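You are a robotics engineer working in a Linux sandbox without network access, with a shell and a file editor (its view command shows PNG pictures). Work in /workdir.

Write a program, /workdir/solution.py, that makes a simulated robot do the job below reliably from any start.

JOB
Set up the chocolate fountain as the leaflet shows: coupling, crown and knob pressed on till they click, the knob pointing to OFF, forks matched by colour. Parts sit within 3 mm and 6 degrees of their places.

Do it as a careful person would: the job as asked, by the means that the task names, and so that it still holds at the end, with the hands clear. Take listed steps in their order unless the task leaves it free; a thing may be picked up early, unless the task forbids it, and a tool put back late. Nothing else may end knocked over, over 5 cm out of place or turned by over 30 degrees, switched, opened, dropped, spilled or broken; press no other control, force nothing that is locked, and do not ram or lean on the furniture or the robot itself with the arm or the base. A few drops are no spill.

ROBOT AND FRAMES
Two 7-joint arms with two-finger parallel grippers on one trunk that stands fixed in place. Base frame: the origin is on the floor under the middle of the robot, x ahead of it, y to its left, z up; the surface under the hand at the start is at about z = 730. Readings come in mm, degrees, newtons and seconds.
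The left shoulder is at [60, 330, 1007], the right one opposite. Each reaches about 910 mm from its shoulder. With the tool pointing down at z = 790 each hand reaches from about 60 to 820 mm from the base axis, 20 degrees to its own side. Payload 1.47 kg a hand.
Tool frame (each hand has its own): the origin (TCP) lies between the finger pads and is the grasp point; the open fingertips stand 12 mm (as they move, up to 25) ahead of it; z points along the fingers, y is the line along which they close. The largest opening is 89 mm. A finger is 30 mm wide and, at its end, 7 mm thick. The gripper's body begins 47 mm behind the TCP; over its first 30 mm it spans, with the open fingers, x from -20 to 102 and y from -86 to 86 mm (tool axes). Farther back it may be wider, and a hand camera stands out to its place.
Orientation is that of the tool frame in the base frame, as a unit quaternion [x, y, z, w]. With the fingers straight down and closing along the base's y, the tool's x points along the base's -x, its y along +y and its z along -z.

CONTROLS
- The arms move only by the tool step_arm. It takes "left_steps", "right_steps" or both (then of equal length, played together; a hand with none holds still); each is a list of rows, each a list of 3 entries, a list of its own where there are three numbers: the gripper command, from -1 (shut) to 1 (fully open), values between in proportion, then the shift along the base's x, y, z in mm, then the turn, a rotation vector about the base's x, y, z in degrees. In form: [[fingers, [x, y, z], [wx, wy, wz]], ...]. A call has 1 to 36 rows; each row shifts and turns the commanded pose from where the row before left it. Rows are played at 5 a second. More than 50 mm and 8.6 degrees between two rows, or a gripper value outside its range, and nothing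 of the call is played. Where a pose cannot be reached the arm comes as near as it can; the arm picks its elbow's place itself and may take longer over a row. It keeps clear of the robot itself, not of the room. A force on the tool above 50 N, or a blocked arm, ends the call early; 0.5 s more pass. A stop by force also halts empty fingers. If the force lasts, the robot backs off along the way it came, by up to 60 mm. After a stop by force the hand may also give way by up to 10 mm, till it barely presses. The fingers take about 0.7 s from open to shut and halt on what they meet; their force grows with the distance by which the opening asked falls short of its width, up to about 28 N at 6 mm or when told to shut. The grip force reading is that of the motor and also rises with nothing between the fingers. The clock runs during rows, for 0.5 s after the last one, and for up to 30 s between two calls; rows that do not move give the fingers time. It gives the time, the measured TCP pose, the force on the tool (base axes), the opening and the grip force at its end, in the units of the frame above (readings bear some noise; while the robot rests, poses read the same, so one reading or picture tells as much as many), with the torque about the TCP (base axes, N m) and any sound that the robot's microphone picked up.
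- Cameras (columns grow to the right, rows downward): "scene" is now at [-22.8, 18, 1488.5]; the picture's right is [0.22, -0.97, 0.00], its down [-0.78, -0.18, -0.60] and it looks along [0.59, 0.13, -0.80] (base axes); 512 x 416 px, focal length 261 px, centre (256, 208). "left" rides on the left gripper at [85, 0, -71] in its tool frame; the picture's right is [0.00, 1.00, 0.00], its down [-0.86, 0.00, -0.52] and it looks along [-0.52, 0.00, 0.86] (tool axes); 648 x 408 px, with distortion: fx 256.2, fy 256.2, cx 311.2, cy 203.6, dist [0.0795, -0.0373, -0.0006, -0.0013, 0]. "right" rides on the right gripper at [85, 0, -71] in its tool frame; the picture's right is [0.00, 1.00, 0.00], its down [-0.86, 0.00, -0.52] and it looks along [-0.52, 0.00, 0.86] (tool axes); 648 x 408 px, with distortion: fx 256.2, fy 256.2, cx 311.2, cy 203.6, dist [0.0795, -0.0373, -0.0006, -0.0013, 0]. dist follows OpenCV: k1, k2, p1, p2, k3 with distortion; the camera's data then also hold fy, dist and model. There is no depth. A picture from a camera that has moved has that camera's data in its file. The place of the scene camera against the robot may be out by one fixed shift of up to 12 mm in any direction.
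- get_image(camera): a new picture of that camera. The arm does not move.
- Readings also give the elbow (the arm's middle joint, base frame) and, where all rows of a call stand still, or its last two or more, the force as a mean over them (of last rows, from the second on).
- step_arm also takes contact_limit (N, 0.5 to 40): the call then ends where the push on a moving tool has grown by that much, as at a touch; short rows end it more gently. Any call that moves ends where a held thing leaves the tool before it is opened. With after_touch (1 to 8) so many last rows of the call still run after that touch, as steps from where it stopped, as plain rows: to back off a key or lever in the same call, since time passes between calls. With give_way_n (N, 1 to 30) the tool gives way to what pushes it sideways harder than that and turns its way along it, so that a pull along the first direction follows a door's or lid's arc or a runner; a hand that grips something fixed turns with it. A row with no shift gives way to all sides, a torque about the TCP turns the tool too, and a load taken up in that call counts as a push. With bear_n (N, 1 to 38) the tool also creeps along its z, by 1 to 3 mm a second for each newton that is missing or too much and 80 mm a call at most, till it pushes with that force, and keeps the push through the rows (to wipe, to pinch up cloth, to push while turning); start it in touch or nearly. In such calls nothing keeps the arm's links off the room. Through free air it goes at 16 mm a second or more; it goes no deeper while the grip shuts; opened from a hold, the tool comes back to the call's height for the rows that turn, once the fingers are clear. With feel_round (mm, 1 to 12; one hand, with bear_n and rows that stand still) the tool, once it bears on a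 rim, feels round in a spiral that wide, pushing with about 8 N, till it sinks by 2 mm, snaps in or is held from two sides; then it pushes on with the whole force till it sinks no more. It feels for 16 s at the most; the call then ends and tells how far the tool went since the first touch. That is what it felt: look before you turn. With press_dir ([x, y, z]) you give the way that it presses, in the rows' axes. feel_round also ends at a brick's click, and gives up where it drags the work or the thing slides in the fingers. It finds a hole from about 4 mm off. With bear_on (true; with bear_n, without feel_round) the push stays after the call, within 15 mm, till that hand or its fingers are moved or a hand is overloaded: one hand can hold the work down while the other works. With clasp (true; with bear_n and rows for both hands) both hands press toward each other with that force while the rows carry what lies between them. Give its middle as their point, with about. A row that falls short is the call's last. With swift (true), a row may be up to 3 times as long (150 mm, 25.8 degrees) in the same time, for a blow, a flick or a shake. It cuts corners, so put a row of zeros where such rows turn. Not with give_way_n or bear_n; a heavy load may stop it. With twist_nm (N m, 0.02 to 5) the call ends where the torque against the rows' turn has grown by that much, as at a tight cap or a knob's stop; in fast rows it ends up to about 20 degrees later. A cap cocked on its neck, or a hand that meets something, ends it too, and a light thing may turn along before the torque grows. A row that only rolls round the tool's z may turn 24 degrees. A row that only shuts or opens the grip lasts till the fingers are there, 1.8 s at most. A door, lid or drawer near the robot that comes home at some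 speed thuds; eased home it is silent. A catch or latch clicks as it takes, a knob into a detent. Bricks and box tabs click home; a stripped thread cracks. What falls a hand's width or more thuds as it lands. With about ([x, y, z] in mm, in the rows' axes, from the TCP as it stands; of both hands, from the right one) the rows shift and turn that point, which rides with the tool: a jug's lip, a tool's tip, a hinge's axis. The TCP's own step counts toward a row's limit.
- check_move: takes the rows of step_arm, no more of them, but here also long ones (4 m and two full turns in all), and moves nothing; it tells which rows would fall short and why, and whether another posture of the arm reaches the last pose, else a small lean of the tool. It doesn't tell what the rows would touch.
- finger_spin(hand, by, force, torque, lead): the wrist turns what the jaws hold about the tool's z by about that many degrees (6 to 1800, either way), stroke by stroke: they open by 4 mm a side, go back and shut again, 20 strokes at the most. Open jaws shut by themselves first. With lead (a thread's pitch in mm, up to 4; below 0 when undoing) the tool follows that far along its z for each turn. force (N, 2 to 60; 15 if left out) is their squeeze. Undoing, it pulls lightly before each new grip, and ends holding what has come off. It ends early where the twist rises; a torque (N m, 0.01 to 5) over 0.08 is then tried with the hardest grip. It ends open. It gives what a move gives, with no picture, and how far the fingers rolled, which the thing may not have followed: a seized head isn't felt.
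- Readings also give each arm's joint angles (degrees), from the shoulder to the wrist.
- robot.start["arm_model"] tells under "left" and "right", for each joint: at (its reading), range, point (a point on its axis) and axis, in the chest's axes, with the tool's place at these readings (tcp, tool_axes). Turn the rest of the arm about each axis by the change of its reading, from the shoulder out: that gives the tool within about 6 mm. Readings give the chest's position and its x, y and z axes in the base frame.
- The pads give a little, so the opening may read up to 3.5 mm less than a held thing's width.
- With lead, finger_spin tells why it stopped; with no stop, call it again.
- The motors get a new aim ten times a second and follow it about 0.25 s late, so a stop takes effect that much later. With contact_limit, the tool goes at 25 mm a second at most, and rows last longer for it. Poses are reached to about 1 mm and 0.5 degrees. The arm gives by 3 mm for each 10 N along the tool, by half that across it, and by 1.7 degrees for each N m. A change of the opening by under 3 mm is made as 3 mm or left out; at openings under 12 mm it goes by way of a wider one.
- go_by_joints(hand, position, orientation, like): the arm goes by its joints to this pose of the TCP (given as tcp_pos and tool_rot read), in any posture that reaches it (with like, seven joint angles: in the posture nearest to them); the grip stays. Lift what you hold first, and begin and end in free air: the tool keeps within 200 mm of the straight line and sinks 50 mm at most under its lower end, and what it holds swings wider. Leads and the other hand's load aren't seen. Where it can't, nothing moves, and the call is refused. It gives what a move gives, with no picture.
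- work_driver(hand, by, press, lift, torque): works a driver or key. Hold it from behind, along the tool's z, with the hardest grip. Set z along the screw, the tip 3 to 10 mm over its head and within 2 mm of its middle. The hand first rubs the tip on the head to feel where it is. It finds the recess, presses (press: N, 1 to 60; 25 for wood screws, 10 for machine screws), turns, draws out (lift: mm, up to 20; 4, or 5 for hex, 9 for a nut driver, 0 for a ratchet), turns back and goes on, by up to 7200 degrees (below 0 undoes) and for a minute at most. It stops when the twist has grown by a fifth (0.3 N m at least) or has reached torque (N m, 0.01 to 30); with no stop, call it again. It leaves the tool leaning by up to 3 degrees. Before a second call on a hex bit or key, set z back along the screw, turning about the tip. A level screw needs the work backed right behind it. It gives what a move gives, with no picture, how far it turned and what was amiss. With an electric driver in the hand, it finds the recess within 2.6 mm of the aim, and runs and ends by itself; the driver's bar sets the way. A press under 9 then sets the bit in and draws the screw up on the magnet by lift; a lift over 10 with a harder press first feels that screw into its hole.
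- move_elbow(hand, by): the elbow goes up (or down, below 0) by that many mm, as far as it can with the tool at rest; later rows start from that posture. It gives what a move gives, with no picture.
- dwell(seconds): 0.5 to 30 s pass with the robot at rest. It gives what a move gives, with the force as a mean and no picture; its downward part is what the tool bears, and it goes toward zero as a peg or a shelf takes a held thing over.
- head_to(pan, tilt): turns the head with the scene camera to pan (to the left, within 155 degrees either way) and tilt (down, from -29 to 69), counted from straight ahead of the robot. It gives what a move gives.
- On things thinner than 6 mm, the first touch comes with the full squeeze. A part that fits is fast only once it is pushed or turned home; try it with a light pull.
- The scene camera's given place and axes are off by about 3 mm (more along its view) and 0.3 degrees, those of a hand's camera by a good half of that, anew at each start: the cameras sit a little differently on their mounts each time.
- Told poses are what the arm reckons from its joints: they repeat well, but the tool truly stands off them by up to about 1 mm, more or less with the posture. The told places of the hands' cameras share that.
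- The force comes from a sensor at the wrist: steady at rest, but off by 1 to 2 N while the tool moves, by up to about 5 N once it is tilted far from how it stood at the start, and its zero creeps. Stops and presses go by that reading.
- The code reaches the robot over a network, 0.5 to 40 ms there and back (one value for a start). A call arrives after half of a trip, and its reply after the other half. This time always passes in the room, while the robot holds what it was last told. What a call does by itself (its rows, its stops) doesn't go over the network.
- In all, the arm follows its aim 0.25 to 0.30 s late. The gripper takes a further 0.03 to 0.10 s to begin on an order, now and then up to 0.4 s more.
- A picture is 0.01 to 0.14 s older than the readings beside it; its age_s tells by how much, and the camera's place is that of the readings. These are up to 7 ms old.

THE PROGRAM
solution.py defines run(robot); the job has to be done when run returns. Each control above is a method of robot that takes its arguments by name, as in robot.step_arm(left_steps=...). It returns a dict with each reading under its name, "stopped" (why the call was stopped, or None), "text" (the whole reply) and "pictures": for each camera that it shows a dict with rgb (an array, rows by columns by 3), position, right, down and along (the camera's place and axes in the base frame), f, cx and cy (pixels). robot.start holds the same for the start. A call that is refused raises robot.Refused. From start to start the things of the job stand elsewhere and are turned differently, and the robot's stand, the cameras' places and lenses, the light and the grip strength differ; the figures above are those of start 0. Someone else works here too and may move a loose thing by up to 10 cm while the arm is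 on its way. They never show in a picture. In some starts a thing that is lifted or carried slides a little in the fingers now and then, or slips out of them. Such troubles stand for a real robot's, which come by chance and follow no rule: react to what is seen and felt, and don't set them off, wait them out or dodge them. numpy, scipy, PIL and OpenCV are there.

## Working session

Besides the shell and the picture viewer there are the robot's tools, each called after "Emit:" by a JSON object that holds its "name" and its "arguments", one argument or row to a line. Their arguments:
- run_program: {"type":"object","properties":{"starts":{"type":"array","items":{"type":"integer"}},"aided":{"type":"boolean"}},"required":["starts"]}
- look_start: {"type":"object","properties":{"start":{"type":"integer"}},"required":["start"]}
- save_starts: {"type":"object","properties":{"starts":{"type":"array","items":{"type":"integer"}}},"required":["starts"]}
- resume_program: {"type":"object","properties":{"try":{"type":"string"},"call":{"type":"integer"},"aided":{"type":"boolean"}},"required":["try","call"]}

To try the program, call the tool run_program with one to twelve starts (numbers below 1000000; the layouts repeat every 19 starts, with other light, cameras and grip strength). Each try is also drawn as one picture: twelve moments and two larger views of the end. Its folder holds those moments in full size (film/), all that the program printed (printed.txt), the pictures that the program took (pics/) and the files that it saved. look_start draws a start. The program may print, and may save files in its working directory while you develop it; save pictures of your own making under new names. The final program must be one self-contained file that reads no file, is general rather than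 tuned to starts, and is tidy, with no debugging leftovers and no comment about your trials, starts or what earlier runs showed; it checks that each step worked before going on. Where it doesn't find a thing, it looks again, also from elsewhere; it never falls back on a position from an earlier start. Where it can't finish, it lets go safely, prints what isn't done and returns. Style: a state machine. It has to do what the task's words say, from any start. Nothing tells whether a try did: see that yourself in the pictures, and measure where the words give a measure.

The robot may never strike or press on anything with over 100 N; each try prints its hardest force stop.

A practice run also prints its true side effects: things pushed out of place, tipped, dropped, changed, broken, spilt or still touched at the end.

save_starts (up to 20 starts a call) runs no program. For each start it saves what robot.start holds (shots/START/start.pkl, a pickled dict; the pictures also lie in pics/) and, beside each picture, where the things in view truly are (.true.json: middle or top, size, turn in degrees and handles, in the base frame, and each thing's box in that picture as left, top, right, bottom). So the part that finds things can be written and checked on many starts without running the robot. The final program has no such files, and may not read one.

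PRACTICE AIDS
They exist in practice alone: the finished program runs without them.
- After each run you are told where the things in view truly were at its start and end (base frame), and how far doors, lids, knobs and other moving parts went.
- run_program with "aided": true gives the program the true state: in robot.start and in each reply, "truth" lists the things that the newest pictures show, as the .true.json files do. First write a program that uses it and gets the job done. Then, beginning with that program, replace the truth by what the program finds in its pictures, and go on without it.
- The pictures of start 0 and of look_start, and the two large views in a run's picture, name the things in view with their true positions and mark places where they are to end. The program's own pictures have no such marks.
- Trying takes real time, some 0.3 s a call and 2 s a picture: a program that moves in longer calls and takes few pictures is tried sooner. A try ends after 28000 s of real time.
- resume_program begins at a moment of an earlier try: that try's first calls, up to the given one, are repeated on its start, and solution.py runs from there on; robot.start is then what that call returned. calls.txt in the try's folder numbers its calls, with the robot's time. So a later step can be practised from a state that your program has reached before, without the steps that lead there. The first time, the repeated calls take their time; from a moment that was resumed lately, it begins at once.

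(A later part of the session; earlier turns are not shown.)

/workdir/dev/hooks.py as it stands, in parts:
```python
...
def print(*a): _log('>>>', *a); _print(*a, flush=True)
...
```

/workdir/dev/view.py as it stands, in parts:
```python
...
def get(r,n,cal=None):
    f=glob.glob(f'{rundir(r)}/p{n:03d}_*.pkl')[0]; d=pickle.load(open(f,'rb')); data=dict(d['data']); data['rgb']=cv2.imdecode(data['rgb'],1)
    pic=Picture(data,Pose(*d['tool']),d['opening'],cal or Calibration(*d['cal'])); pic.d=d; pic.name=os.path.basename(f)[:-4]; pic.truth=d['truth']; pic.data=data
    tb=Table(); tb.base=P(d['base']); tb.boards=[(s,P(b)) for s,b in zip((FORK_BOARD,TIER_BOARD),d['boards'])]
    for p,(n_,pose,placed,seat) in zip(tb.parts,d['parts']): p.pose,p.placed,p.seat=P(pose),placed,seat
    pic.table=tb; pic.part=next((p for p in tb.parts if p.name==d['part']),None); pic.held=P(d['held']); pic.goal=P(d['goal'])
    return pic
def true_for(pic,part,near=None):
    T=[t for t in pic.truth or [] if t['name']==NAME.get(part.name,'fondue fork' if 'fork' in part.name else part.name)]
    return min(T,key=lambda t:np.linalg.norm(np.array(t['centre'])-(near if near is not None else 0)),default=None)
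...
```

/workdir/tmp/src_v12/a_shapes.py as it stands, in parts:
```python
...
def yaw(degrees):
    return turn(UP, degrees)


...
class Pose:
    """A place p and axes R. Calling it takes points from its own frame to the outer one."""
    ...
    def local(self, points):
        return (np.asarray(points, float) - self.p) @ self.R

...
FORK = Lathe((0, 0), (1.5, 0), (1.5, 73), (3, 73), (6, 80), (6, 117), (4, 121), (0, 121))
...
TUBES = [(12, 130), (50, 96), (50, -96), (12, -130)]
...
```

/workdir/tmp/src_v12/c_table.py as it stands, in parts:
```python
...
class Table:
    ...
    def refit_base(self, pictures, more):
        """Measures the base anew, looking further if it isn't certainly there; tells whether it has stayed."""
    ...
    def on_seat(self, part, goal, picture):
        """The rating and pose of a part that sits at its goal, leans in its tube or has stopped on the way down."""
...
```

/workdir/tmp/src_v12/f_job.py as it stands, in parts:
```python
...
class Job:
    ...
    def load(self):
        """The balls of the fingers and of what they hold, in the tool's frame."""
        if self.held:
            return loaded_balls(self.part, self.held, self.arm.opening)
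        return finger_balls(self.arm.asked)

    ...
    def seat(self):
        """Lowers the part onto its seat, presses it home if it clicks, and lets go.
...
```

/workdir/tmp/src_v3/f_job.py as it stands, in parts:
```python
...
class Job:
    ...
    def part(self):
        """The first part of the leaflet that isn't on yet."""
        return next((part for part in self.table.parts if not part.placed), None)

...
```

Emit:
{"name": "run_program", "arguments": {
  "starts": [30,32,34,37,38,39,40]
}}

```text
start 30: the program ran to its end; ended at 938 s after 536 calls; force stops 0; side effects: none; picture: runs/028_start30/film.png
truly, at the start (base frame, mm): fountain base middle [561.0, 125.0, 766.0], turned -93.0 degrees; fountain basin middle [612.0, 390.0, 759.0], turned -90.0 degrees; fountain auger middle [600.0, -290.0, 796.0], turned -90.0 degrees; fountain tower middle [785.0, -328.0, 793.0], turned 6.0 degrees; large tier middle [685.0, -140.0, 753.0], turned -90.0 degrees; middle tier middle [552.0, -130.0, 753.0], turned -90.0 degrees; small tier middle [471.0, -284.0, 753.0], turned -25.0 degrees; cup of raspberries middle [715.0, 582.0, 751.0], turned 38.0 degrees; cup of marshmallows middle [543.0, 585.0, 751.0], turned -8.0 degrees; fondue fork middle [729.0, 392.0, 801.0], turned -90.0 degrees; fondue fork middle [729.0, 504.0, 801.0], turned -90.0 degrees; fondue fork middle [729.0, 336.0, 801.0], turned -90.0 degrees; fondue fork middle [729.0, 448.0, 801.0], turned -90.0 degrees; drive coupling middle [408.0, -90.0, 740.0], turned 148.0 degrees; fountain crown middle [588.0, -215.0, 749.0], turned -90.0 degrees; control knob middle [434.0, -177.0, 744.0], turned -123.0 degrees
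truly, at the end (base frame, mm): fountain base middle [561.0, 125.0, 766.0], turned -93.0 degrees; fountain basin middle [583.0, 124.0, 809.0], turned -92.0 degrees; fountain auger middle [583.0, 124.0, 860.0], turned -92.0 degrees; fountain tower middle [584.0, 124.0, 857.0], turned 3.0 degrees; large tier middle [583.0, 124.0, 840.0], turned -92.0 degrees; middle tier middle [584.0, 124.0, 868.0], turned -81.0 degrees; small tier middle [584.0, 124.0, 896.0], turned -28.0 degrees; cup of raspberries middle [526.0, 240.0, 760.0], turned 35.0 degrees; cup of marshmallows middle [516.0, 14.0, 760.0], turned -26.0 degrees; fondue fork middle [599.0, 255.0, 811.0], turned -93.0 degrees; fondue fork middle [639.0, 219.0, 811.0], turned -91.0 degrees; fondue fork middle [631.0, 26.0, 810.0], turned -93.0 degrees; fondue fork middle [587.0, -6.0, 810.0], turned -92.0 degrees; fountain crown middle [584.0, 124.0, 921.0], turned -92.0 degrees; control knob middle [490.0, 129.0, 759.0], turned -93.0 degrees; basin board middle [600.0, 420.0, 755.0], turned -90.0 degrees
large tier: the right arm can't get there
middle tier: stopped in row 9 (left hand): the held thing left the tool; the commanded pose is now the measured one
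The fountain is set up.

start 32: the program ran to its end; ended at 846 s after 474 calls; force stops 0; side effects: none; picture: runs/028_start32/film.png
truly, at the start (base frame, mm): fountain base middle [571.0, 73.0, 766.0], turned -93.0 degrees; fountain basin middle [612.0, 340.0, 759.0], turned -90.0 degrees; fountain auger middle [600.0, -340.0, 796.0], turned -90.0 degrees; fountain tower middle [652.0, -436.0, 793.0], turned -119.0 degrees; large tier middle [685.0, -190.0, 753.0], turned -90.0 degrees; middle tier middle [552.0, -180.0, 753.0], turned -90.0 degrees; small tier middle [517.0, -425.0, 743.0], turned 145.0 degrees; cup of raspberries middle [646.0, 487.0, 761.0], turned 43.0 degrees; cup of marshmallows middle [415.0, 434.0, 751.0], turned -47.0 degrees; fondue fork middle [729.0, 342.0, 801.0], turned -90.0 degrees; fondue fork middle [729.0, 454.0, 801.0], turned -90.0 degrees; fondue fork middle [729.0, 286.0, 801.0], turned -90.0 degrees; fondue fork middle [729.0, 398.0, 801.0], turned -90.0 degrees; drive coupling middle [459.0, -168.0, 750.0], turned -91.0 degrees; fountain crown middle [512.0, -309.0, 749.0], turned 0.0 degrees; control knob middle [429.0, -212.0, 739.0], turned -68.0 degrees
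truly, at the end (base frame, mm): fountain base middle [571.0, 73.0, 766.0], turned -93.0 degrees; fountain basin middle [593.0, 71.0, 809.0], turned -93.0 degrees; fountain auger middle [593.0, 71.0, 860.0], turned -94.0 degrees; fountain tower middle [593.0, 72.0, 857.0], turned -108.0 degrees; large tier middle [594.0, 72.0, 840.0], turned -93.0 degrees; middle tier middle [593.0, 72.0, 868.0], turned -94.0 degrees; small tier middle [594.0, 72.0, 896.0], turned 142.0 degrees; cup of raspberries middle [538.0, 189.0, 760.0], turned 40.0 degrees; cup of marshmallows middle [525.0, -38.0, 760.0], turned 9.0 degrees; fondue fork middle [614.0, 200.0, 811.0], turned -93.0 degrees; fondue fork middle [647.0, 165.0, 810.0], turned -109.0 degrees; fondue fork middle [639.0, -28.0, 811.0], turned -93.0 degrees; fondue fork middle [600.0, -58.0, 811.0], turned -93.0 degrees; fountain crown middle [593.0, 72.0, 921.0], turned -3.0 degrees; control knob middle [500.0, 77.0, 759.0], turned -93.0 degrees; basin board middle [600.0, 370.0, 755.0], turned -90.0 degrees
auger: stopped in row 7 (right hand): the held thing left the tool; the commanded pose is now the measured one
The fountain is set up.

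start 34: the program ran to its end; ended at 838 s after 472 calls; force stops 0; side effects: none; picture: runs/028_start34/film.png
truly, at the start (base frame, mm): fountain base middle [499.0, 65.0, 766.0], turned -90.0 degrees; fountain basin middle [511.0, 314.0, 759.0], turned 174.0 degrees; fountain auger middle [504.0, -340.0, 796.0], turned -89.0 degrees; fountain tower middle [580.0, -343.0, 802.0], turned 159.0 degrees; large tier middle [586.0, -188.0, 753.0], turned -89.0 degrees; middle tier middle [453.0, -181.0, 753.0], turned -89.0 degrees; small tier middle [337.0, -337.0, 751.0], turned -24.0 degrees; cup of raspberries middle [489.0, 521.0, 751.0], turned -170.0 degrees; cup of marshmallows middle [330.0, 302.0, 758.0], turned -53.0 degrees; fondue fork middle [629.0, 342.0, 801.0], turned -90.0 degrees; fondue fork middle [629.0, 454.0, 801.0], turned -90.0 degrees; fondue fork middle [629.0, 286.0, 801.0], turned -90.0 degrees; fondue fork middle [629.0, 398.0, 801.0], turned -90.0 degrees; drive coupling middle [365.0, -176.0, 750.0], turned -76.0 degrees; fountain crown middle [439.0, -330.0, 749.0], turned 24.0 degrees; control knob middle [380.0, -227.0, 749.0], turned -89.0 degrees
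truly, at the end (base frame, mm): fountain base middle [499.0, 65.0, 766.0], turned -90.0 degrees; fountain basin middle [523.0, 66.0, 809.0], turned 174.0 degrees; fountain auger middle [522.0, 65.0, 860.0], turned -89.0 degrees; fountain tower middle [523.0, 65.0, 857.0], turned 158.0 degrees; large tier middle [524.0, 66.0, 840.0], turned -89.0 degrees; middle tier middle [523.0, 66.0, 868.0], turned -90.0 degrees; small tier middle [523.0, 65.0, 896.0], turned 6.0 degrees; cup of raspberries middle [460.0, 179.0, 760.0], turned 115.0 degrees; cup of marshmallows middle [459.0, -49.0, 760.0], turned -96.0 degrees; fondue fork middle [533.0, 197.0, 811.0], turned -90.0 degrees; fondue fork middle [574.0, 160.0, 810.0], turned -104.0 degrees; fondue fork middle [573.0, -30.0, 810.0], turned -90.0 degrees; fondue fork middle [536.0, -66.0, 811.0], turned -90.0 degrees; fountain crown middle [523.0, 65.0, 921.0], turned 24.0 degrees; control knob middle [429.0, 65.0, 759.0], turned -90.0 degrees; basin board middle [500.0, 370.0, 755.0], turned -90.0 degrees
The fountain is set up.

start 37: the program ran to its end; ended at 849 s after 448 calls; force stops 0; side effects: none; picture: runs/028_start37/film.png
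truly, at the start (base frame, mm): fountain base middle [429.0, 170.0, 766.0], turned -90.0 degrees; fountain basin middle [462.0, 440.0, 759.0], turned -90.0 degrees; fountain auger middle [450.0, -240.0, 796.0], turned -90.0 degrees; fountain tower middle [319.0, -258.0, 802.0], turned 0.0 degrees; large tier middle [535.0, -90.0, 753.0], turned -90.0 degrees; middle tier middle [402.0, -80.0, 753.0], turned -90.0 degrees; small tier middle [466.0, -319.0, 743.0], turned -67.0 degrees; cup of raspberries middle [300.0, 543.0, 761.0], turned -180.0 degrees; cup of marshmallows middle [306.0, 465.0, 761.0], turned 28.0 degrees; fondue fork middle [579.0, 442.0, 801.0], turned -90.0 degrees; fondue fork middle [579.0, 554.0, 801.0], turned -90.0 degrees; fondue fork middle [579.0, 386.0, 801.0], turned -90.0 degrees; fondue fork middle [579.0, 498.0, 801.0], turned -90.0 degrees; drive coupling middle [254.0, -45.0, 740.0], turned 136.0 degrees; fountain crown middle [390.0, -179.0, 749.0], turned 146.0 degrees; control knob middle [328.0, -125.0, 749.0], turned -90.0 degrees
truly, at the end (base frame, mm): fountain base middle [429.0, 170.0, 766.0], turned -90.0 degrees; fountain basin middle [453.0, 169.0, 809.0], turned -91.0 degrees; fountain auger middle [453.0, 170.0, 860.0], turned -90.0 degrees; fountain tower middle [453.0, 169.0, 857.0], turned 15.0 degrees; large tier middle [453.0, 169.0, 840.0], turned -150.0 degrees; middle tier middle [453.0, 169.0, 868.0], turned -91.0 degrees; small tier middle [453.0, 169.0, 896.0], turned -67.0 degrees; cup of raspberries middle [392.0, 284.0, 760.0], turned 135.0 degrees; cup of marshmallows middle [390.0, 56.0, 760.0], turned -63.0 degrees; fondue fork middle [465.0, 302.0, 811.0], turned -75.0 degrees; fondue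 fork middle [505.0, 265.0, 810.0], turned -107.0 degrees; fondue fork middle [499.0, 73.0, 810.0], turned -91.0 degrees; fondue fork middle [464.0, 39.0, 810.0], turned -90.0 degrees; fountain crown middle [453.0, 169.0, 921.0], turned 145.0 degrees; control knob middle [359.0, 170.0, 759.0], turned -91.0 degrees; basin board middle [450.0, 470.0, 755.0], turned -90.0 degrees
The fountain is set up.

start 38: the program ran to its end; ended at 815 s after 459 calls; force stops 0; side effects: none; picture: runs/028_start38/film.png
truly, at the start (base frame, mm): fountain base middle [556.0, 160.0, 766.0], turned -95.0 degrees; fountain basin middle [562.0, 440.0, 759.0], turned -90.0 degrees; fountain auger middle [550.0, -240.0, 796.0], turned -90.0 degrees; fountain tower middle [671.0, -303.0, 793.0], turned -28.0 degrees; large tier middle [635.0, -90.0, 753.0], turned -90.0 degrees; middle tier middle [502.0, -80.0, 753.0], turned -90.0 degrees; small tier middle [399.0, -293.0, 749.0], turned -69.0 degrees; cup of raspberries middle [425.0, 610.0, 758.0], turned -101.0 degrees; cup of marshmallows middle [373.0, 352.0, 756.0], turned -120.0 degrees; fondue fork middle [679.0, 442.0, 801.0], turned -90.0 degrees; fondue fork middle [679.0, 554.0, 801.0], turned -90.0 degrees; fondue fork middle [679.0, 386.0, 801.0], turned -90.0 degrees; fondue fork middle [679.0, 498.0, 801.0], turned -90.0 degrees; drive coupling middle [357.0, -70.0, 740.0], turned 91.0 degrees; fountain crown middle [518.0, -183.0, 749.0], turned -161.0 degrees; control knob middle [439.0, -167.0, 749.0], turned 81.0 degrees
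truly, at the end (base frame, mm): fountain base middle [556.0, 160.0, 766.0], turned -95.0 degrees; fountain basin middle [578.0, 159.0, 809.0], turned -96.0 degrees; fountain auger middle [579.0, 158.0, 860.0], turned -80.0 degrees; fountain tower middle [579.0, 159.0, 857.0], turned -19.0 degrees; large tier middle [579.0, 159.0, 840.0], turned -97.0 degrees; middle tier middle [579.0, 159.0, 868.0], turned -96.0 degrees; small tier middle [579.0, 158.0, 896.0], turned -62.0 degrees; cup of raspberries middle [528.0, 277.0, 760.0], turned 179.0 degrees; cup of marshmallows middle [507.0, 50.0, 760.0], turned -125.0 degrees; fondue fork middle [602.0, 286.0, 810.0], turned -95.0 degrees; fondue fork middle [639.0, 247.0, 810.0], turned -126.0 degrees; fondue fork middle [618.0, 58.0, 810.0], turned -95.0 degrees; fondue fork middle [577.0, 28.0, 811.0], turned -96.0 degrees; fountain crown middle [579.0, 159.0, 921.0], turned -169.0 degrees; control knob middle [486.0, 166.0, 759.0], turned -96.0 degrees; basin board middle [550.0, 470.0, 755.0], turned -90.0 degrees
The fountain is set up.

start 39: the program ran to its end; ended at 800 s after 445 calls; force stops 0; side effects: none; picture: runs/028_start39/film.png
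truly, at the start (base frame, mm): fountain base middle [506.0, 112.0, 766.0], turned -84.0 degrees; fountain basin middle [562.0, 390.0, 759.0], turned -90.0 degrees; fountain auger middle [550.0, -290.0, 796.0], turned -90.0 degrees; fountain tower middle [713.0, -356.0, 793.0], turned 96.0 degrees; large tier middle [635.0, -140.0, 753.0], turned -90.0 degrees; middle tier middle [502.0, -130.0, 753.0], turned -90.0 degrees; small tier middle [426.0, -258.0, 753.0], turned -18.0 degrees; cup of raspberries middle [427.0, 515.0, 761.0], turned 14.0 degrees; cup of marshmallows middle [654.0, 568.0, 756.0], turned -98.0 degrees; fondue fork middle [679.0, 392.0, 801.0], turned -90.0 degrees; fondue fork middle [679.0, 504.0, 801.0], turned -90.0 degrees; fondue fork middle [679.0, 336.0, 801.0], turned -90.0 degrees; fondue fork middle [679.0, 448.0, 801.0], turned -90.0 degrees; drive coupling middle [358.0, -32.0, 740.0], turned -114.0 degrees; fountain crown middle [538.0, -215.0, 749.0], turned -90.0 degrees; control knob middle [357.0, -158.0, 739.0], turned 164.0 degrees
truly, at the end (base frame, mm): fountain base middle [506.0, 112.0, 766.0], turned -84.0 degrees; fountain basin middle [529.0, 114.0, 809.0], turned -83.0 degrees; fountain auger middle [529.0, 115.0, 860.0], turned -84.0 degrees; fountain tower middle [528.0, 115.0, 857.0], turned 101.0 degrees; large tier middle [528.0, 115.0, 840.0], turned -84.0 degrees; middle tier middle [529.0, 115.0, 868.0], turned -83.0 degrees; small tier middle [529.0, 114.0, 896.0], turned -27.0 degrees; cup of raspberries middle [455.0, 220.0, 760.0], turned -10.0 degrees; cup of marshmallows middle [479.0, -6.0, 760.0], turned -61.0 degrees; fondue fork middle [527.0, 245.0, 810.0], turned -84.0 degrees; fondue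 fork middle [566.0, 214.0, 810.0], turned -99.0 degrees; fondue fork middle [591.0, 23.0, 811.0], turned -84.0 degrees; fondue fork middle [555.0, -12.0, 811.0], turned -98.0 degrees; fountain crown middle [528.0, 115.0, 921.0], turned -84.0 degrees; control knob middle [436.0, 104.0, 759.0], turned -84.0 degrees; basin board middle [550.0, 420.0, 755.0], turned -90.0 degrees
The fountain is set up.

start 40: the program ran to its end; ended at 847 s after 487 calls; force stops 0; side effects: none; picture: runs/028_start40/film.png
truly, at the start (base frame, mm): fountain base middle [620.0, 120.0, 766.0], turned -86.0 degrees; fountain basin middle [612.0, 390.0, 759.0], turned -90.0 degrees; fountain auger middle [591.0, -288.0, 796.0], turned -89.0 degrees; fountain tower middle [793.0, -305.0, 793.0], turned 36.0 degrees; large tier middle [675.0, -137.0, 753.0], turned -89.0 degrees; middle tier middle [542.0, -129.0, 753.0], turned -89.0 degrees; small tier middle [428.0, -327.0, 749.0], turned -160.0 degrees; cup of raspberries middle [551.0, 582.0, 751.0], turned 27.0 degrees; cup of marshmallows middle [431.0, 313.0, 758.0], turned -163.0 degrees; fondue fork middle [729.0, 392.0, 801.0], turned -90.0 degrees; fondue fork middle [729.0, 504.0, 801.0], turned -90.0 degrees; fondue fork middle [729.0, 336.0, 801.0], turned -90.0 degrees; fondue fork middle [729.0, 448.0, 801.0], turned -90.0 degrees; drive coupling middle [442.0, 24.0, 740.0], turned -78.0 degrees; fountain crown middle [578.0, -213.0, 749.0], turned -89.0 degrees; control knob middle [419.0, -178.0, 739.0], turned 104.0 degrees
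truly, at the end (base frame, mm): fountain base middle [620.0, 120.0, 766.0], turned -86.0 degrees; fountain basin middle [643.0, 121.0, 809.0], turned -86.0 degrees; fountain auger middle [642.0, 122.0, 860.0], turned -86.0 degrees; fountain tower middle [643.0, 121.0, 857.0], turned 39.0 degrees; large tier middle [643.0, 121.0, 840.0], turned -86.0 degrees; middle tier middle [644.0, 121.0, 868.0], turned -86.0 degrees; small tier middle [643.0, 120.0, 896.0], turned 174.0 degrees; cup of raspberries middle [572.0, 230.0, 760.0], turned 16.0 degrees; cup of marshmallows middle [588.0, 4.0, 760.0], turned -161.0 degrees; fondue fork middle [646.0, 250.0, 811.0], turned -85.0 degrees; fondue fork middle [688.0, 220.0, 810.0], turned -102.0 degrees; fondue fork middle [701.0, 28.0, 811.0], turned -87.0 degrees; fondue fork middle [664.0, -8.0, 810.0], turned -86.0 degrees; fountain crown middle [643.0, 121.0, 921.0], turned -86.0 degrees; control knob middle [550.0, 115.0, 759.0], turned -86.0 degrees; basin board middle [600.0, 420.0, 755.0], turned -90.0 degrees
coupling: it has moved
The fountain is set up.
```

View /workdir/runs/028_start30/film.png

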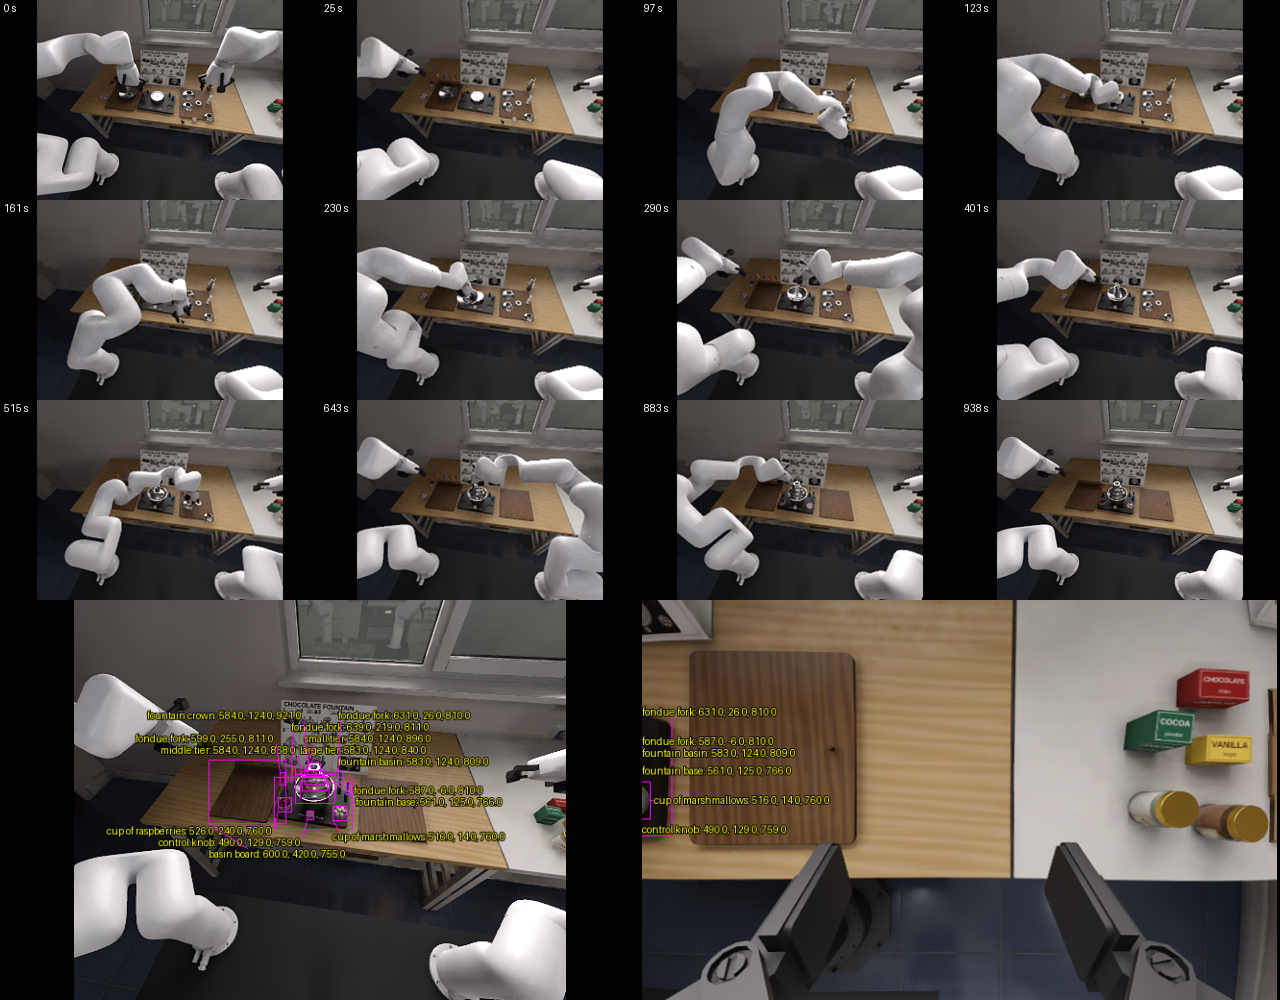

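```bash
cd /workdir/dev; cat > t2.py <<'E'
from view import *
for d in sorted(glob.glob('/workdir/runs/02[5-7]_start*')):
    f=sorted(glob.glob(d+'/p*_check.pkl'))[-1]; D=pickle.load(open(f,'rb')); T=D['truth']
    if not T: continue
    b=[t for t in T if t['name']=='fountain base']
    if not b: continue
    base=Pose(*D['base']); out=[]
    for t in T:
        if t['name']=='fondue fork':
            l=base.local(t['centre'])[:2]; k=np.linalg.norm(np.array(TUBES)-l,axis=1).argmin(); o=l-TUBES[k]
            out.append(f"{np.linalg.norm(o):.1f}/t{t['tilt']}")
    print(d[-12:],out)
print([t for t in T if t['name']=='fondue fork'][0])
E
OMP_NUM_THREADS=1 python3 t2.py; ls /workdir/runs/028_start30 | head
```

```text
025_start216 ['2.6/t3', '1.2/t3', '1.0/t2', '2.7/t2']
025_start217 ['1.2/t0', '2.4/t2', '0.5/t2', '3.6/t4']
025_start218 ['153.9/t3', '262.8/t3', '101.9/t3']
/025_start35 ['0.3/t1', '0.4/t0', '0.3/t0', '0.8/t2']
026_start219 ['0.3/t0', '1.4/t2', '1.5/t4', '1.6/t1']
026_start220 ['1.6/t3', '1.5/t0', '2.1/t3', '0.3/t0']
026_start222 ['182.4/t3', '143.6/t3']
026_start225 ['2.9/t3', '0.9/t2', '2.9/t3', '1.8/t3']
026_start226 ['1.0/t2', '1.6/t3', '0.5/t2', '3.8/t3']
027_start222 ['1.6/t3', '2.3/t4', '2.0/t3', '2.0/t0']
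027_start232 ['0.8/t3', '2.5/t0', '1.2/t3', '2.8/t2']
027_start237 ['2.9/t3', '2.2/t3', '0.3/t0', '0.9/t2']
027_start242 ['1.2/t0', '0.8/t0', '2.1/t4', '0.2/t0']
/027_start35 ['1.5/t3', '1.5/t3', '3.1/t0', '1.5/t4']
{'name': 'fondue fork', 'centre': [544.0, 286.0, 811.0], 'size': [12.0, 12.0, 121.0], 'yaw': -97.0, 'tilt': 3, 'foot_top_z': [750.0, 871.0]}
calls.txt
film
film.png
pics
printed.txt
solution.py
```

```bash
cd /workdir/dev; cat > t2.py <<'E'
from view import *
rows=[]
for d in sorted(glob.glob('/workdir/runs/02[5-7]_start*')):
    for f in sorted(glob.glob(d+'/p*_check.pkl')):
        if not any(k in f for k in ('green','blue','yellow','redfor')): continue
        pic=get(d,int(os.path.basename(f)[1:4])); t=pic.table; part=pic.part
        if not pic.goal or not pic.truth: continue
        t.refit_base([pic],[(part.shape,t.base@pic.goal)]); goal=t.base@pic.goal
        r,pose=t.on_seat(part,goal,pic); tr=true_for(pic,part,goal(FORK.middle))
        # true shaft from concentric parts
        S=np.mean([x['centre'][:2] for x in pic.truth if x['name'] in('fountain tower','fountain crown','fountain auger','fountain basin')],axis=0)
        tube=np.r_[S,0]+t.base.R@np.r_[part.seat[:2],0]
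        Y=yaw(tr['yaw']+90)
        o=(np.array(tr['centre'])-tube)@Y; m=(pose(FORK.middle)-goal(FORK.middle))@Y; ft=(pose.p-goal.p)@Y
        rows.append((tr['tilt'],*o[:2],*m[:2],*ft[:2],pose.tilt,r))
rows=np.array(sorted(rows)); np.set_printoptions(suppress=True,precision=1,linewidth=150)
print('truetilt  true mid xy(fork frame) | seen mid xy | seen foot xy | seen tilt, rating'); print(rows)
print(np.percentile(np.hypot(rows[:,1],rows[:,2]),[50,75,90,100]),np.percentile(np.hypot(rows[:,3],rows[:,4]),[50,75,90,100]),np.percentile(np.hypot(rows[:,5],rows[:,6]),[50,75,90,100]))
E
OMP_NUM_THREADS=1 timeout 550 python3 t2.py
```

```text
truetilt  true mid xy(fork frame) | seen mid xy | seen foot xy | seen tilt, rating
[[ 0.  -1.7 -0.3  0.4 -0.5  3.4 -0.5  2.8  0.5]
 [ 0.  -1.  -0.1  1.  -1.   2.  -2.3  1.4  0.6]
 [ 0.  -0.6 -1.3 -2.2 -1.5 -3.  -3.   1.5  0.5]
 [ 0.   0.1  0.6  0.6 -0.7 -1.  -1.9  1.9  0.5]
 [ 0.   0.2  0.8  0.9  0.2  1.2 -1.3  1.3  0.6]
 [ 0.   1.   0.5  0.2 -0.7  0.2 -0.7  0.2  0.6]
 [ 0.   1.2  0.9 -1.7  1.5 -4.3  2.2  2.5  0.5]
 [ 0.   1.3  0.5 -0.4  0.3 -1.9  0.4  1.5  0.5]
 [ 0.   1.3 -0.8  0.4 -1.4 -0.2 -2.3  1.1  0.6]
 [ 0.   1.9 -1.8  0.5 -2.1  0.4 -2.8  0.7  0.6]
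 [ 0.   2.6 -0.3  0.3 -0.8  0.3 -1.7  0.7  0.5]
 [ 1.  -0.8  0.1 -2.2  0.2 -3.   0.3  1.   0.6]
 [ 1.   0.7  0.5  1.3 -4.7  0.4 -9.4  4.4  0.4]
 [ 1.   1.6  0.4 -1.5  0.8 -3.8  1.   2.4  0.4]
 [ 1.   1.8 -2.1 -0.2  0.4 -3.7  2.2  3.9  0.5]
 [ 2.  -2.2  0.  -2.9 -1.1 -1.  -2.7  2.3  0.6]
 [ 2.  -0.   0.8  1.3  0.1 -1.3 -1.7  3.   0.6]
 [ 2.   0.1 -2.3 -4.3 -2.  -7.7 -0.   3.8  0.4]
 [ 2.   0.5 -2.   1.8 -1.3 -0.2  0.5  2.5  0.7]
 [ 2.   0.6  1.2 -0.3  1.3 -4.2  0.4  3.8  0.5]
 [ 2.   0.8 -0.2  2.5 -0.1  1.9 -0.2  0.7  0.5]
 [ 2.   1.  -0.4  1.9 -0.2 -0.2 -0.6  2.2  0.7]
 [ 2.   1.3  1.7  0.   0.4 -1.5 -3.   3.4  0.4]
 [ 2.   1.4 -1.   1.9 -0.7 -1.1 -2.   3.   0.5]
 [ 2.   1.4  0.5  1.1 -0.2 -1.3 -2.3  3.   0.5]
 [ 2.   1.8  1.2  0.8  0.5 -1.8  0.1  2.6  0.5]
 [ 3.  -3.1 -1.8 -1.8 -0.8  2.4  1.   4.4  0.6]
 [ 3.  -3.   0.9 -2.8 -1.   0.4 -3.1  3.5  0.5]
 [ 3.  -2.7 -1.8 -2.6 -2.5 -0.1 -1.6  2.6  0.6]
 [ 3.  -2.6  0.1 -1.4  0.4  2.4 -0.4  3.6  0.6]
 [ 3.  -2.1  0.7 -2.4  0.3  0.3 -2.3  3.4  0.5]
 [ 3.  -1.9  0.2 -2.3 -1.   1.  -2.9  3.5  0.6]
 [ 3.  -1.6  2.  -2.1  1.2 -1.4 -2.6  3.7  0.6]
 [ 3.  -1.4 -1.1 -2.2 -2.   0.8 -2.3  2.9  0.6]
 [ 3.   0.5 -2.1 -1.1 -1.3  0.8  3.4  4.9  0.5]
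 [ 3.   0.5 -2.1 -4.8 -4.9 -6.8 -4.9  2.   0.4]
 [ 3.   0.5 -0.6  2.2 -0.8  0.5  0.6  2.2  0.6]
 [ 3.   0.9 -2.   0.7 -3.1 -0.  -1.9  1.6  0.6]
 [ 3.   1.   1.   1.3  1.9 -1.8 -0.   3.6  0.5]
 [ 3.   1.6 -0.2  0.7  0.8 -4.7  0.9  5.2  0.5]
 [ 3.   1.8  1.2  0.1  2.5 -4.6  1.6  4.7  0.5]
 [ 3.   1.9 -1.3  2.  -5.3 -0.4 -9.9  4.7  0.5]
 [ 3.   2.   0.7  1.5  0.7 -2.6 -0.2  4.2  0.5]
 [ 3.   2.2 -0.4 -0.   1.1 -5.4  3.2  5.5  0.4]
 [ 3.   2.2 -0.3  2.6  0.  -0.3 -0.4  2.9  0.5]
 [ 3.   2.7 -1.2  1.8 -4.1 -0.7 -7.   3.7  0.5]
 [ 4.  -2.7 -0.  -2.5 -1.8  1.3 -2.5  3.6  0.6]
 [ 4.  -2.3 -0.5 -3.3 -1.7  0.2 -1.8  3.2  0.6]
 [ 4.   2.   0.2  0.1  1.  -5.8 -0.3  5.8  0.5]
 [ 4.   2.4 -0.2  0.8 -0.4 -4.2 -1.1  4.8  0.5]
 [ 4.   3.5  0.3  2.3 -0.9 -1.7 -2.5  4.1  0.5]]
[2.1 2.4 2.8 3.6] [2.2 2.7 3.7 6.9] [2.9 4.2 6.2 9.9]
```

Emit:
{"name": "run_program", "arguments": {
  "starts": [41,42,43,44,45,46,47]
}}

```text
start 41: the program ran to its end; ended at 804 s after 451 calls; force stops 0; side effects: none; picture: runs/029_start41/film.png
truly, at the start (base frame, mm): fountain base middle [576.0, 59.0, 766.0], turned -94.0 degrees; fountain basin middle [563.0, 358.0, 759.0], turned -90.0 degrees; fountain auger middle [550.0, -340.0, 796.0], turned -90.0 degrees; fountain tower middle [369.0, -368.0, 793.0], turned 53.0 degrees; large tier middle [635.0, -190.0, 753.0], turned -90.0 degrees; middle tier middle [502.0, -180.0, 753.0], turned -90.0 degrees; small tier middle [564.0, -430.0, 743.0], turned 130.0 degrees; cup of raspberries middle [456.0, 490.0, 761.0], turned -24.0 degrees; cup of marshmallows middle [367.0, 328.0, 751.0], turned -84.0 degrees; fondue fork middle [680.0, 359.0, 801.0], turned -90.0 degrees; fondue fork middle [681.0, 471.0, 801.0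], turned -90.0 degrees; fondue fork middle [680.0, 303.0, 801.0], turned -90.0 degrees; fondue fork middle [680.0, 415.0, 801.0], turned -90.0 degrees; drive coupling middle [347.0, -156.0, 740.0], turned 180.0 degrees; fountain crown middle [582.0, -289.0, 749.0], turned -101.0 degrees; control knob middle [350.0, -246.0, 739.0], turned 129.0 degrees
truly, at the end (base frame, mm): fountain base middle [576.0, 59.0, 766.0], turned -94.0 degrees; fountain basin middle [598.0, 58.0, 809.0], turned -94.0 degrees; fountain auger middle [598.0, 58.0, 860.0], turned -93.0 degrees; fountain tower middle [599.0, 58.0, 857.0], turned 54.0 degrees; large tier middle [598.0, 58.0, 840.0], turned -93.0 degrees; middle tier middle [599.0, 58.0, 868.0], turned -95.0 degrees; small tier middle [599.0, 58.0, 896.0], turned 127.0 degrees; cup of raspberries middle [544.0, 175.0, 760.0], turned -27.0 degrees; cup of marshmallows middle [529.0, -53.0, 760.0], turned -87.0 degrees; fondue fork middle [616.0, 187.0, 810.0], turned -97.0 degrees; fondue fork middle [656.0, 152.0, 810.0], turned -132.0 degrees; fondue fork middle [645.0, -41.0, 811.0], turned -95.0 degrees; fondue fork middle [600.0, -73.0, 810.0], turned -83.0 degrees; fountain crown middle [599.0, 58.0, 921.0], turned -103.0 degrees; control knob middle [506.0, 64.0, 759.0], turned -93.0 degrees; basin board middle [551.0, 388.0, 755.0], turned -90.0 degrees
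The fountain is set up.

start 42: the program ran to its end; ended at 873 s after 455 calls; force stops 0; side effects: none; picture: runs/029_start42/film.png
truly, at the start (base frame, mm): fountain base middle [462.0, 158.0, 766.0], turned -87.0 degrees; fountain basin middle [512.0, 440.0, 759.0], turned -90.0 degrees; fountain auger middle [500.0, -240.0, 796.0], turned -90.0 degrees; fountain tower middle [422.0, -309.0, 793.0], turned -17.0 degrees; large tier middle [585.0, -90.0, 753.0], turned -90.0 degrees; middle tier middle [452.0, -80.0, 753.0], turned -90.0 degrees; small tier middle [392.0, -218.0, 753.0], turned -177.0 degrees; cup of raspberries middle [527.0, 636.0, 751.0], turned -106.0 degrees; cup of marshmallows middle [334.0, 541.0, 759.0], turned -52.0 degrees; fondue fork middle [629.0, 442.0, 801.0], turned -90.0 degrees; fondue fork middle [629.0, 554.0, 801.0], turned -90.0 degrees; fondue fork middle [629.0, 386.0, 801.0], turned -90.0 degrees; fondue fork middle [629.0, 498.0, 801.0], turned -90.0 degrees; drive coupling middle [323.0, -38.0, 740.0], turned -81.0 degrees; fountain crown middle [488.0, -165.0, 749.0], turned -90.0 degrees; control knob middle [337.0, -133.0, 745.0], turned 60.0 degrees
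truly, at the end (base frame, mm): fountain base middle [462.0, 158.0, 766.0], turned -87.0 degrees; fountain basin middle [485.0, 159.0, 809.0], turned -102.0 degrees; fountain auger middle [485.0, 159.0, 860.0], turned -87.0 degrees; fountain tower middle [485.0, 159.0, 857.0], turned -13.0 degrees; large tier middle [485.0, 160.0, 840.0], turned -87.0 degrees; middle tier middle [484.0, 159.0, 868.0], turned -87.0 degrees; small tier middle [484.0, 159.0, 896.0], turned -173.0 degrees; cup of raspberries middle [417.0, 269.0, 760.0], turned 153.0 degrees; cup of marshmallows middle [429.0, 43.0, 760.0], turned -151.0 degrees; fondue fork middle [492.0, 290.0, 810.0], turned -87.0 degrees; fondue fork middle [531.0, 256.0, 810.0], turned -117.0 degrees; fondue fork middle [541.0, 66.0, 810.0], turned -87.0 degrees; fondue fork middle [506.0, 31.0, 811.0], turned -87.0 degrees; fountain crown middle [485.0, 159.0, 921.0], turned -87.0 degrees; control knob middle [392.0, 154.0, 759.0], turned -87.0 degrees; basin board middle [500.0, 470.0, 755.0], turned -90.0 degrees
The fountain is set up.

start 43: the program ran to its end; ended at 816 s after 453 calls; force stops 0; side effects: none; picture: runs/029_start43/film.png
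truly, at the start (base frame, mm): fountain base middle [645.0, 54.0, 766.0], turned -91.0 degrees; fountain basin middle [606.0, 321.0, 759.0], turned 87.0 degrees; fountain auger middle [650.0, -340.0, 796.0], turned -90.0 degrees; fountain tower middle [720.0, -333.0, 802.0], turned 93.0 degrees; large tier middle [735.0, -190.0, 753.0], turned -90.0 degrees; middle tier middle [602.0, -180.0, 753.0], turned -90.0 degrees; small tier middle [508.0, -399.0, 749.0], turned -180.0 degrees; cup of raspberries middle [472.0, 483.0, 756.0], turned -30.0 degrees; cup of marshmallows middle [584.0, 482.0, 761.0], turned 68.0 degrees; fondue fork middle [779.0, 354.0, 801.0], turned -90.0 degrees; fondue fork middle [778.0, 466.0, 801.0], turned -90.0 degrees; fondue fork middle [779.0, 298.0, 801.0], turned -90.0 degrees; fondue fork middle [778.0, 410.0, 801.0], turned -90.0 degrees; drive coupling middle [466.0, -170.0, 740.0], turned 150.0 degrees; fountain crown middle [638.0, -265.0, 749.0], turned -90.0 degrees; control knob middle [520.0, -199.0, 749.0], turned -54.0 degrees
truly, at the end (base frame, mm): fountain base middle [645.0, 54.0, 766.0], turned -91.0 degrees; fountain basin middle [668.0, 54.0, 809.0], turned 86.0 degrees; fountain auger middle [668.0, 53.0, 860.0], turned -91.0 degrees; fountain tower middle [668.0, 54.0, 857.0], turned 108.0 degrees; large tier middle [668.0, 55.0, 840.0], turned -91.0 degrees; middle tier middle [669.0, 54.0, 868.0], turned -91.0 degrees; small tier middle [669.0, 54.0, 896.0], turned -166.0 degrees; cup of raspberries middle [608.0, 168.0, 760.0], turned -16.0 degrees; cup of marshmallows middle [604.0, -59.0, 760.0], turned 66.0 degrees; fondue fork middle [681.0, 184.0, 810.0], turned -91.0 degrees; fondue fork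 middle [721.0, 150.0, 811.0], turned -90.0 degrees; fondue fork middle [714.0, -45.0, 811.0], turned -91.0 degrees; fondue fork middle [675.0, -77.0, 811.0], turned -90.0 degrees; fountain crown middle [668.0, 54.0, 921.0], turned -91.0 degrees; control knob middle [575.0, 55.0, 759.0], turned -91.0 degrees; basin board middle [649.0, 381.0, 755.0], turned -90.0 degrees
The fountain is set up.

start 44: the program ran to its end; ended at 845 s after 474 calls; force stops 0; side effects: none; picture: runs/029_start44/film.png
truly, at the start (base frame, mm): fountain base middle [572.0, 63.0, 766.0], turned -90.0 degrees; fountain basin middle [513.0, 417.0, 759.0], turned -179.0 degrees; fountain auger middle [550.0, -340.0, 796.0], turned -90.0 degrees; fountain tower middle [748.0, -348.0, 793.0], turned -43.0 degrees; large tier middle [635.0, -190.0, 753.0], turned -90.0 degrees; middle tier middle [502.0, -180.0, 753.0], turned -90.0 degrees; small tier middle [398.0, -370.0, 749.0], turned 167.0 degrees; cup of raspberries middle [646.0, 527.0, 751.0], turned 167.0 degrees; cup of marshmallows middle [372.0, 331.0, 756.0], turned 117.0 degrees; fondue fork middle [679.0, 342.0, 801.0], turned -90.0 degrees; fondue fork middle [679.0, 454.0, 801.0], turned -90.0 degrees; fondue fork middle [679.0, 286.0, 801.0], turned -90.0 degrees; fondue fork middle [679.0, 398.0, 801.0], turned -90.0 degrees; drive coupling middle [420.0, -170.0, 750.0], turned -3.0 degrees; fountain crown middle [538.0, -265.0, 749.0], turned -90.0 degrees; control knob middle [415.0, -250.0, 749.0], turned 114.0 degrees
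truly, at the end (base frame, mm): fountain base middle [572.0, 63.0, 766.0], turned -90.0 degrees; fountain basin middle [595.0, 63.0, 809.0], turned -180.0 degrees; fountain auger middle [595.0, 63.0, 860.0], turned -90.0 degrees; fountain tower middle [595.0, 64.0, 857.0], turned -44.0 degrees; large tier middle [595.0, 64.0, 840.0], turned -89.0 degrees; middle tier middle [595.0, 63.0, 868.0], turned -91.0 degrees; small tier middle [595.0, 63.0, 896.0], turned 152.0 degrees; cup of raspberries middle [533.0, 176.0, 760.0], turned 166.0 degrees; cup of marshmallows middle [532.0, -51.0, 760.0], turned 104.0 degrees; fondue fork middle [606.0, 193.0, 811.0], turned -90.0 degrees; fondue fork middle [647.0, 157.0, 810.0], turned -90.0 degrees; fondue fork middle [646.0, -34.0, 810.0], turned -95.0 degrees; fondue fork middle [604.0, -69.0, 811.0], turned -91.0 degrees; fountain crown middle [595.0, 64.0, 921.0], turned -91.0 degrees; control knob middle [501.0, 63.0, 759.0], turned -90.0 degrees; basin board middle [550.0, 370.0, 755.0], turned -90.0 degrees
large tier: stopped in row 5 (right hand): the held thing left the tool; the commanded pose is now the measured one
The fountain is set up.

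start 45: the program ran to its end; ended at 983 s after 543 calls; force stops 0; side effects: none; picture: runs/029_start45/film.png
truly, at the start (base frame, mm): fountain base middle [558.0, 67.0, 766.0], turned -86.0 degrees; fountain basin middle [565.0, 355.0, 759.0], turned -175.0 degrees; fountain auger middle [550.0, -340.0, 796.0], turned -90.0 degrees; fountain tower middle [608.0, -358.0, 802.0], turned -155.0 degrees; large tier middle [635.0, -190.0, 753.0], turned -90.0 degrees; middle tier middle [502.0, -180.0, 753.0], turned -90.0 degrees; small tier middle [380.0, -330.0, 750.0], turned 159.0 degrees; cup of raspberries middle [404.0, 393.0, 761.0], turned 20.0 degrees; cup of marshmallows middle [555.0, 515.0, 757.0], turned 88.0 degrees; fondue fork middle [680.0, 345.0, 801.0], turned -89.0 degrees; fondue fork middle [677.0, 457.0, 801.0], turned -89.0 degrees; fondue fork middle [681.0, 289.0, 801.0], turned -89.0 degrees; fondue fork middle [679.0, 401.0, 801.0], turned -89.0 degrees; drive coupling middle [371.0, -180.0, 740.0], turned -106.0 degrees; fountain crown middle [576.0, -287.0, 749.0], turned -86.0 degrees; control knob middle [428.0, -225.0, 749.0], turned -90.0 degrees
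truly, at the end (base frame, mm): fountain base middle [558.0, 67.0, 766.0], turned -86.0 degrees; fountain basin middle [580.0, 68.0, 809.0], turned -171.0 degrees; fountain auger middle [580.0, 69.0, 860.0], turned -85.0 degrees; fountain tower middle [579.0, 69.0, 857.0], turned -150.0 degrees; large tier middle [580.0, 69.0, 840.0], turned -82.0 degrees; middle tier middle [578.0, 69.0, 868.0], turned -86.0 degrees; small tier middle [579.0, 69.0, 896.0], turned 166.0 degrees; cup of raspberries middle [510.0, 178.0, 760.0], turned 39.0 degrees; cup of marshmallows middle [527.0, -50.0, 760.0], turned 62.0 degrees; fondue fork middle [585.0, 199.0, 810.0], turned -84.0 degrees; fondue fork middle [625.0, 167.0, 810.0], turned -100.0 degrees; fondue fork middle [638.0, -26.0, 811.0], turned -84.0 degrees; fondue fork middle [602.0, -61.0, 810.0], turned -86.0 degrees; fountain crown middle [579.0, 69.0, 921.0], turned -84.0 degrees; control knob middle [487.0, 62.0, 759.0], turned -85.0 degrees; basin board middle [550.0, 371.0, 755.0], turned -88.0 degrees
large tier: stopped in row 7 (right hand): the held thing left the tool; the commanded pose is now the measured one
large tier: stopped in row 5 (right hand): the held thing left the tool; the commanded pose is now the measured one
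The fountain is set up.

start 46: the program ran to its end; ended at 909 s after 484 calls; force stops 0; side effects: none; picture: runs/029_start46/film.png
truly, at the start (base frame, mm): fountain base middle [530.0, 119.0, 766.0], turned -96.0 degrees; fountain basin middle [512.0, 390.0, 759.0], turned -90.0 degrees; fountain auger middle [500.0, -290.0, 796.0], turned -90.0 degrees; fountain tower middle [586.0, -375.0, 793.0], turned -27.0 degrees; large tier middle [585.0, -140.0, 753.0], turned -90.0 degrees; middle tier middle [452.0, -130.0, 753.0], turned -90.0 degrees; small tier middle [347.0, -288.0, 753.0], turned -67.0 degrees; cup of raspberries middle [711.0, 504.0, 751.0], turned -9.0 degrees; cup of marshmallows middle [324.0, 289.0, 757.0], turned -169.0 degrees; fondue fork middle [629.0, 392.0, 801.0], turned -90.0 degrees; fondue fork middle [629.0, 504.0, 801.0], turned -90.0 degrees; fondue fork middle [629.0, 336.0, 801.0], turned -90.0 degrees; fondue fork middle [629.0, 448.0, 801.0], turned -90.0 degrees; drive coupling middle [320.0, -109.0, 740.0], turned 125.0 degrees; fountain crown middle [439.0, -257.0, 749.0], turned -78.0 degrees; control knob middle [321.0, -159.0, 739.0], turned -32.0 degrees
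truly, at the end (base frame, mm): fountain base middle [530.0, 119.0, 766.0], turned -96.0 degrees; fountain basin middle [553.0, 116.0, 809.0], turned -96.0 degrees; fountain auger middle [552.0, 116.0, 860.0], turned -105.0 degrees; fountain tower middle [553.0, 117.0, 857.0], turned -18.0 degrees; large tier middle [552.0, 117.0, 840.0], turned -85.0 degrees; middle tier middle [552.0, 117.0, 868.0], turned -94.0 degrees; small tier middle [553.0, 116.0, 896.0], turned -36.0 degrees; cup of raspberries middle [503.0, 236.0, 760.0], turned -120.0 degrees; cup of marshmallows middle [479.0, 11.0, 760.0], turned 169.0 degrees; fondue fork middle [580.0, 245.0, 811.0], turned -96.0 degrees; fondue fork middle [614.0, 207.0, 811.0], turned -110.0 degrees; fondue fork middle [589.0, 16.0, 811.0], turned -97.0 degrees; fondue fork middle [550.0, -14.0, 810.0], turned -96.0 degrees; fountain crown middle [553.0, 117.0, 921.0], turned -85.0 degrees; control knob middle [460.0, 127.0, 759.0], turned -96.0 degrees; basin board middle [500.0, 420.0, 755.0], turned -90.0 degrees
small tier: stopped in row 6 (left hand): the held thing left the tool; the commanded pose is now the measured one
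The fountain is set up.

start 47: the program ran to its end; ended at 857 s after 459 calls; force stops 0; side effects: none; picture: runs/029_start47/film.png
truly, at the start (base frame, mm): fountain base middle [634.0, 168.0, 766.0], turned -97.0 degrees; fountain basin middle [612.0, 440.0, 759.0], turned -90.0 degrees; fountain auger middle [600.0, -240.0, 796.0], turned -90.0 degrees; fountain tower middle [636.0, -327.0, 793.0], turned 180.0 degrees; large tier middle [685.0, -90.0, 753.0], turned -90.0 degrees; middle tier middle [552.0, -80.0, 753.0], turned -90.0 degrees; small tier middle [431.0, -271.0, 749.0], turned 58.0 degrees; cup of raspberries middle [794.0, 549.0, 751.0], turned 33.0 degrees; cup of marshmallows middle [423.0, 451.0, 757.0], turned -133.0 degrees; fondue fork middle [729.0, 442.0, 801.0], turned -90.0 degrees; fondue fork middle [729.0, 554.0, 801.0], turned -90.0 degrees; fondue fork middle [729.0, 386.0, 801.0], turned -90.0 degrees; fondue fork middle [729.0, 498.0, 801.0], turned -90.0 degrees; drive coupling middle [422.0, 23.0, 740.0], turned -141.0 degrees; fountain crown middle [588.0, -165.0, 749.0], turned -90.0 degrees; control knob middle [461.0, -97.0, 749.0], turned 4.0 degrees
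truly, at the end (base frame, mm): fountain base middle [634.0, 168.0, 766.0], turned -97.0 degrees; fountain basin middle [657.0, 165.0, 809.0], turned -97.0 degrees; fountain auger middle [656.0, 165.0, 860.0], turned -96.0 degrees; fountain tower middle [657.0, 166.0, 857.0], turned -172.0 degrees; large tier middle [656.0, 166.0, 840.0], turned -82.0 degrees; middle tier middle [657.0, 166.0, 868.0], turned -82.0 degrees; small tier middle [657.0, 165.0, 896.0], turned 51.0 degrees; cup of raspberries middle [608.0, 285.0, 760.0], turned -79.0 degrees; cup of marshmallows middle [582.0, 60.0, 760.0], turned -66.0 degrees; fondue fork middle [683.0, 295.0, 811.0], turned -97.0 degrees; fondue fork middle [715.0, 256.0, 811.0], turned -112.0 degrees; fondue fork middle [697.0, 64.0, 811.0], turned -97.0 degrees; fondue fork middle [655.0, 35.0, 810.0], turned -97.0 degrees; fountain crown middle [657.0, 166.0, 921.0], turned -97.0 degrees; control knob middle [564.0, 176.0, 759.0], turned -96.0 degrees; basin board middle [600.0, 470.0, 755.0], turned -90.0 degrees
The fountain is set up.
```

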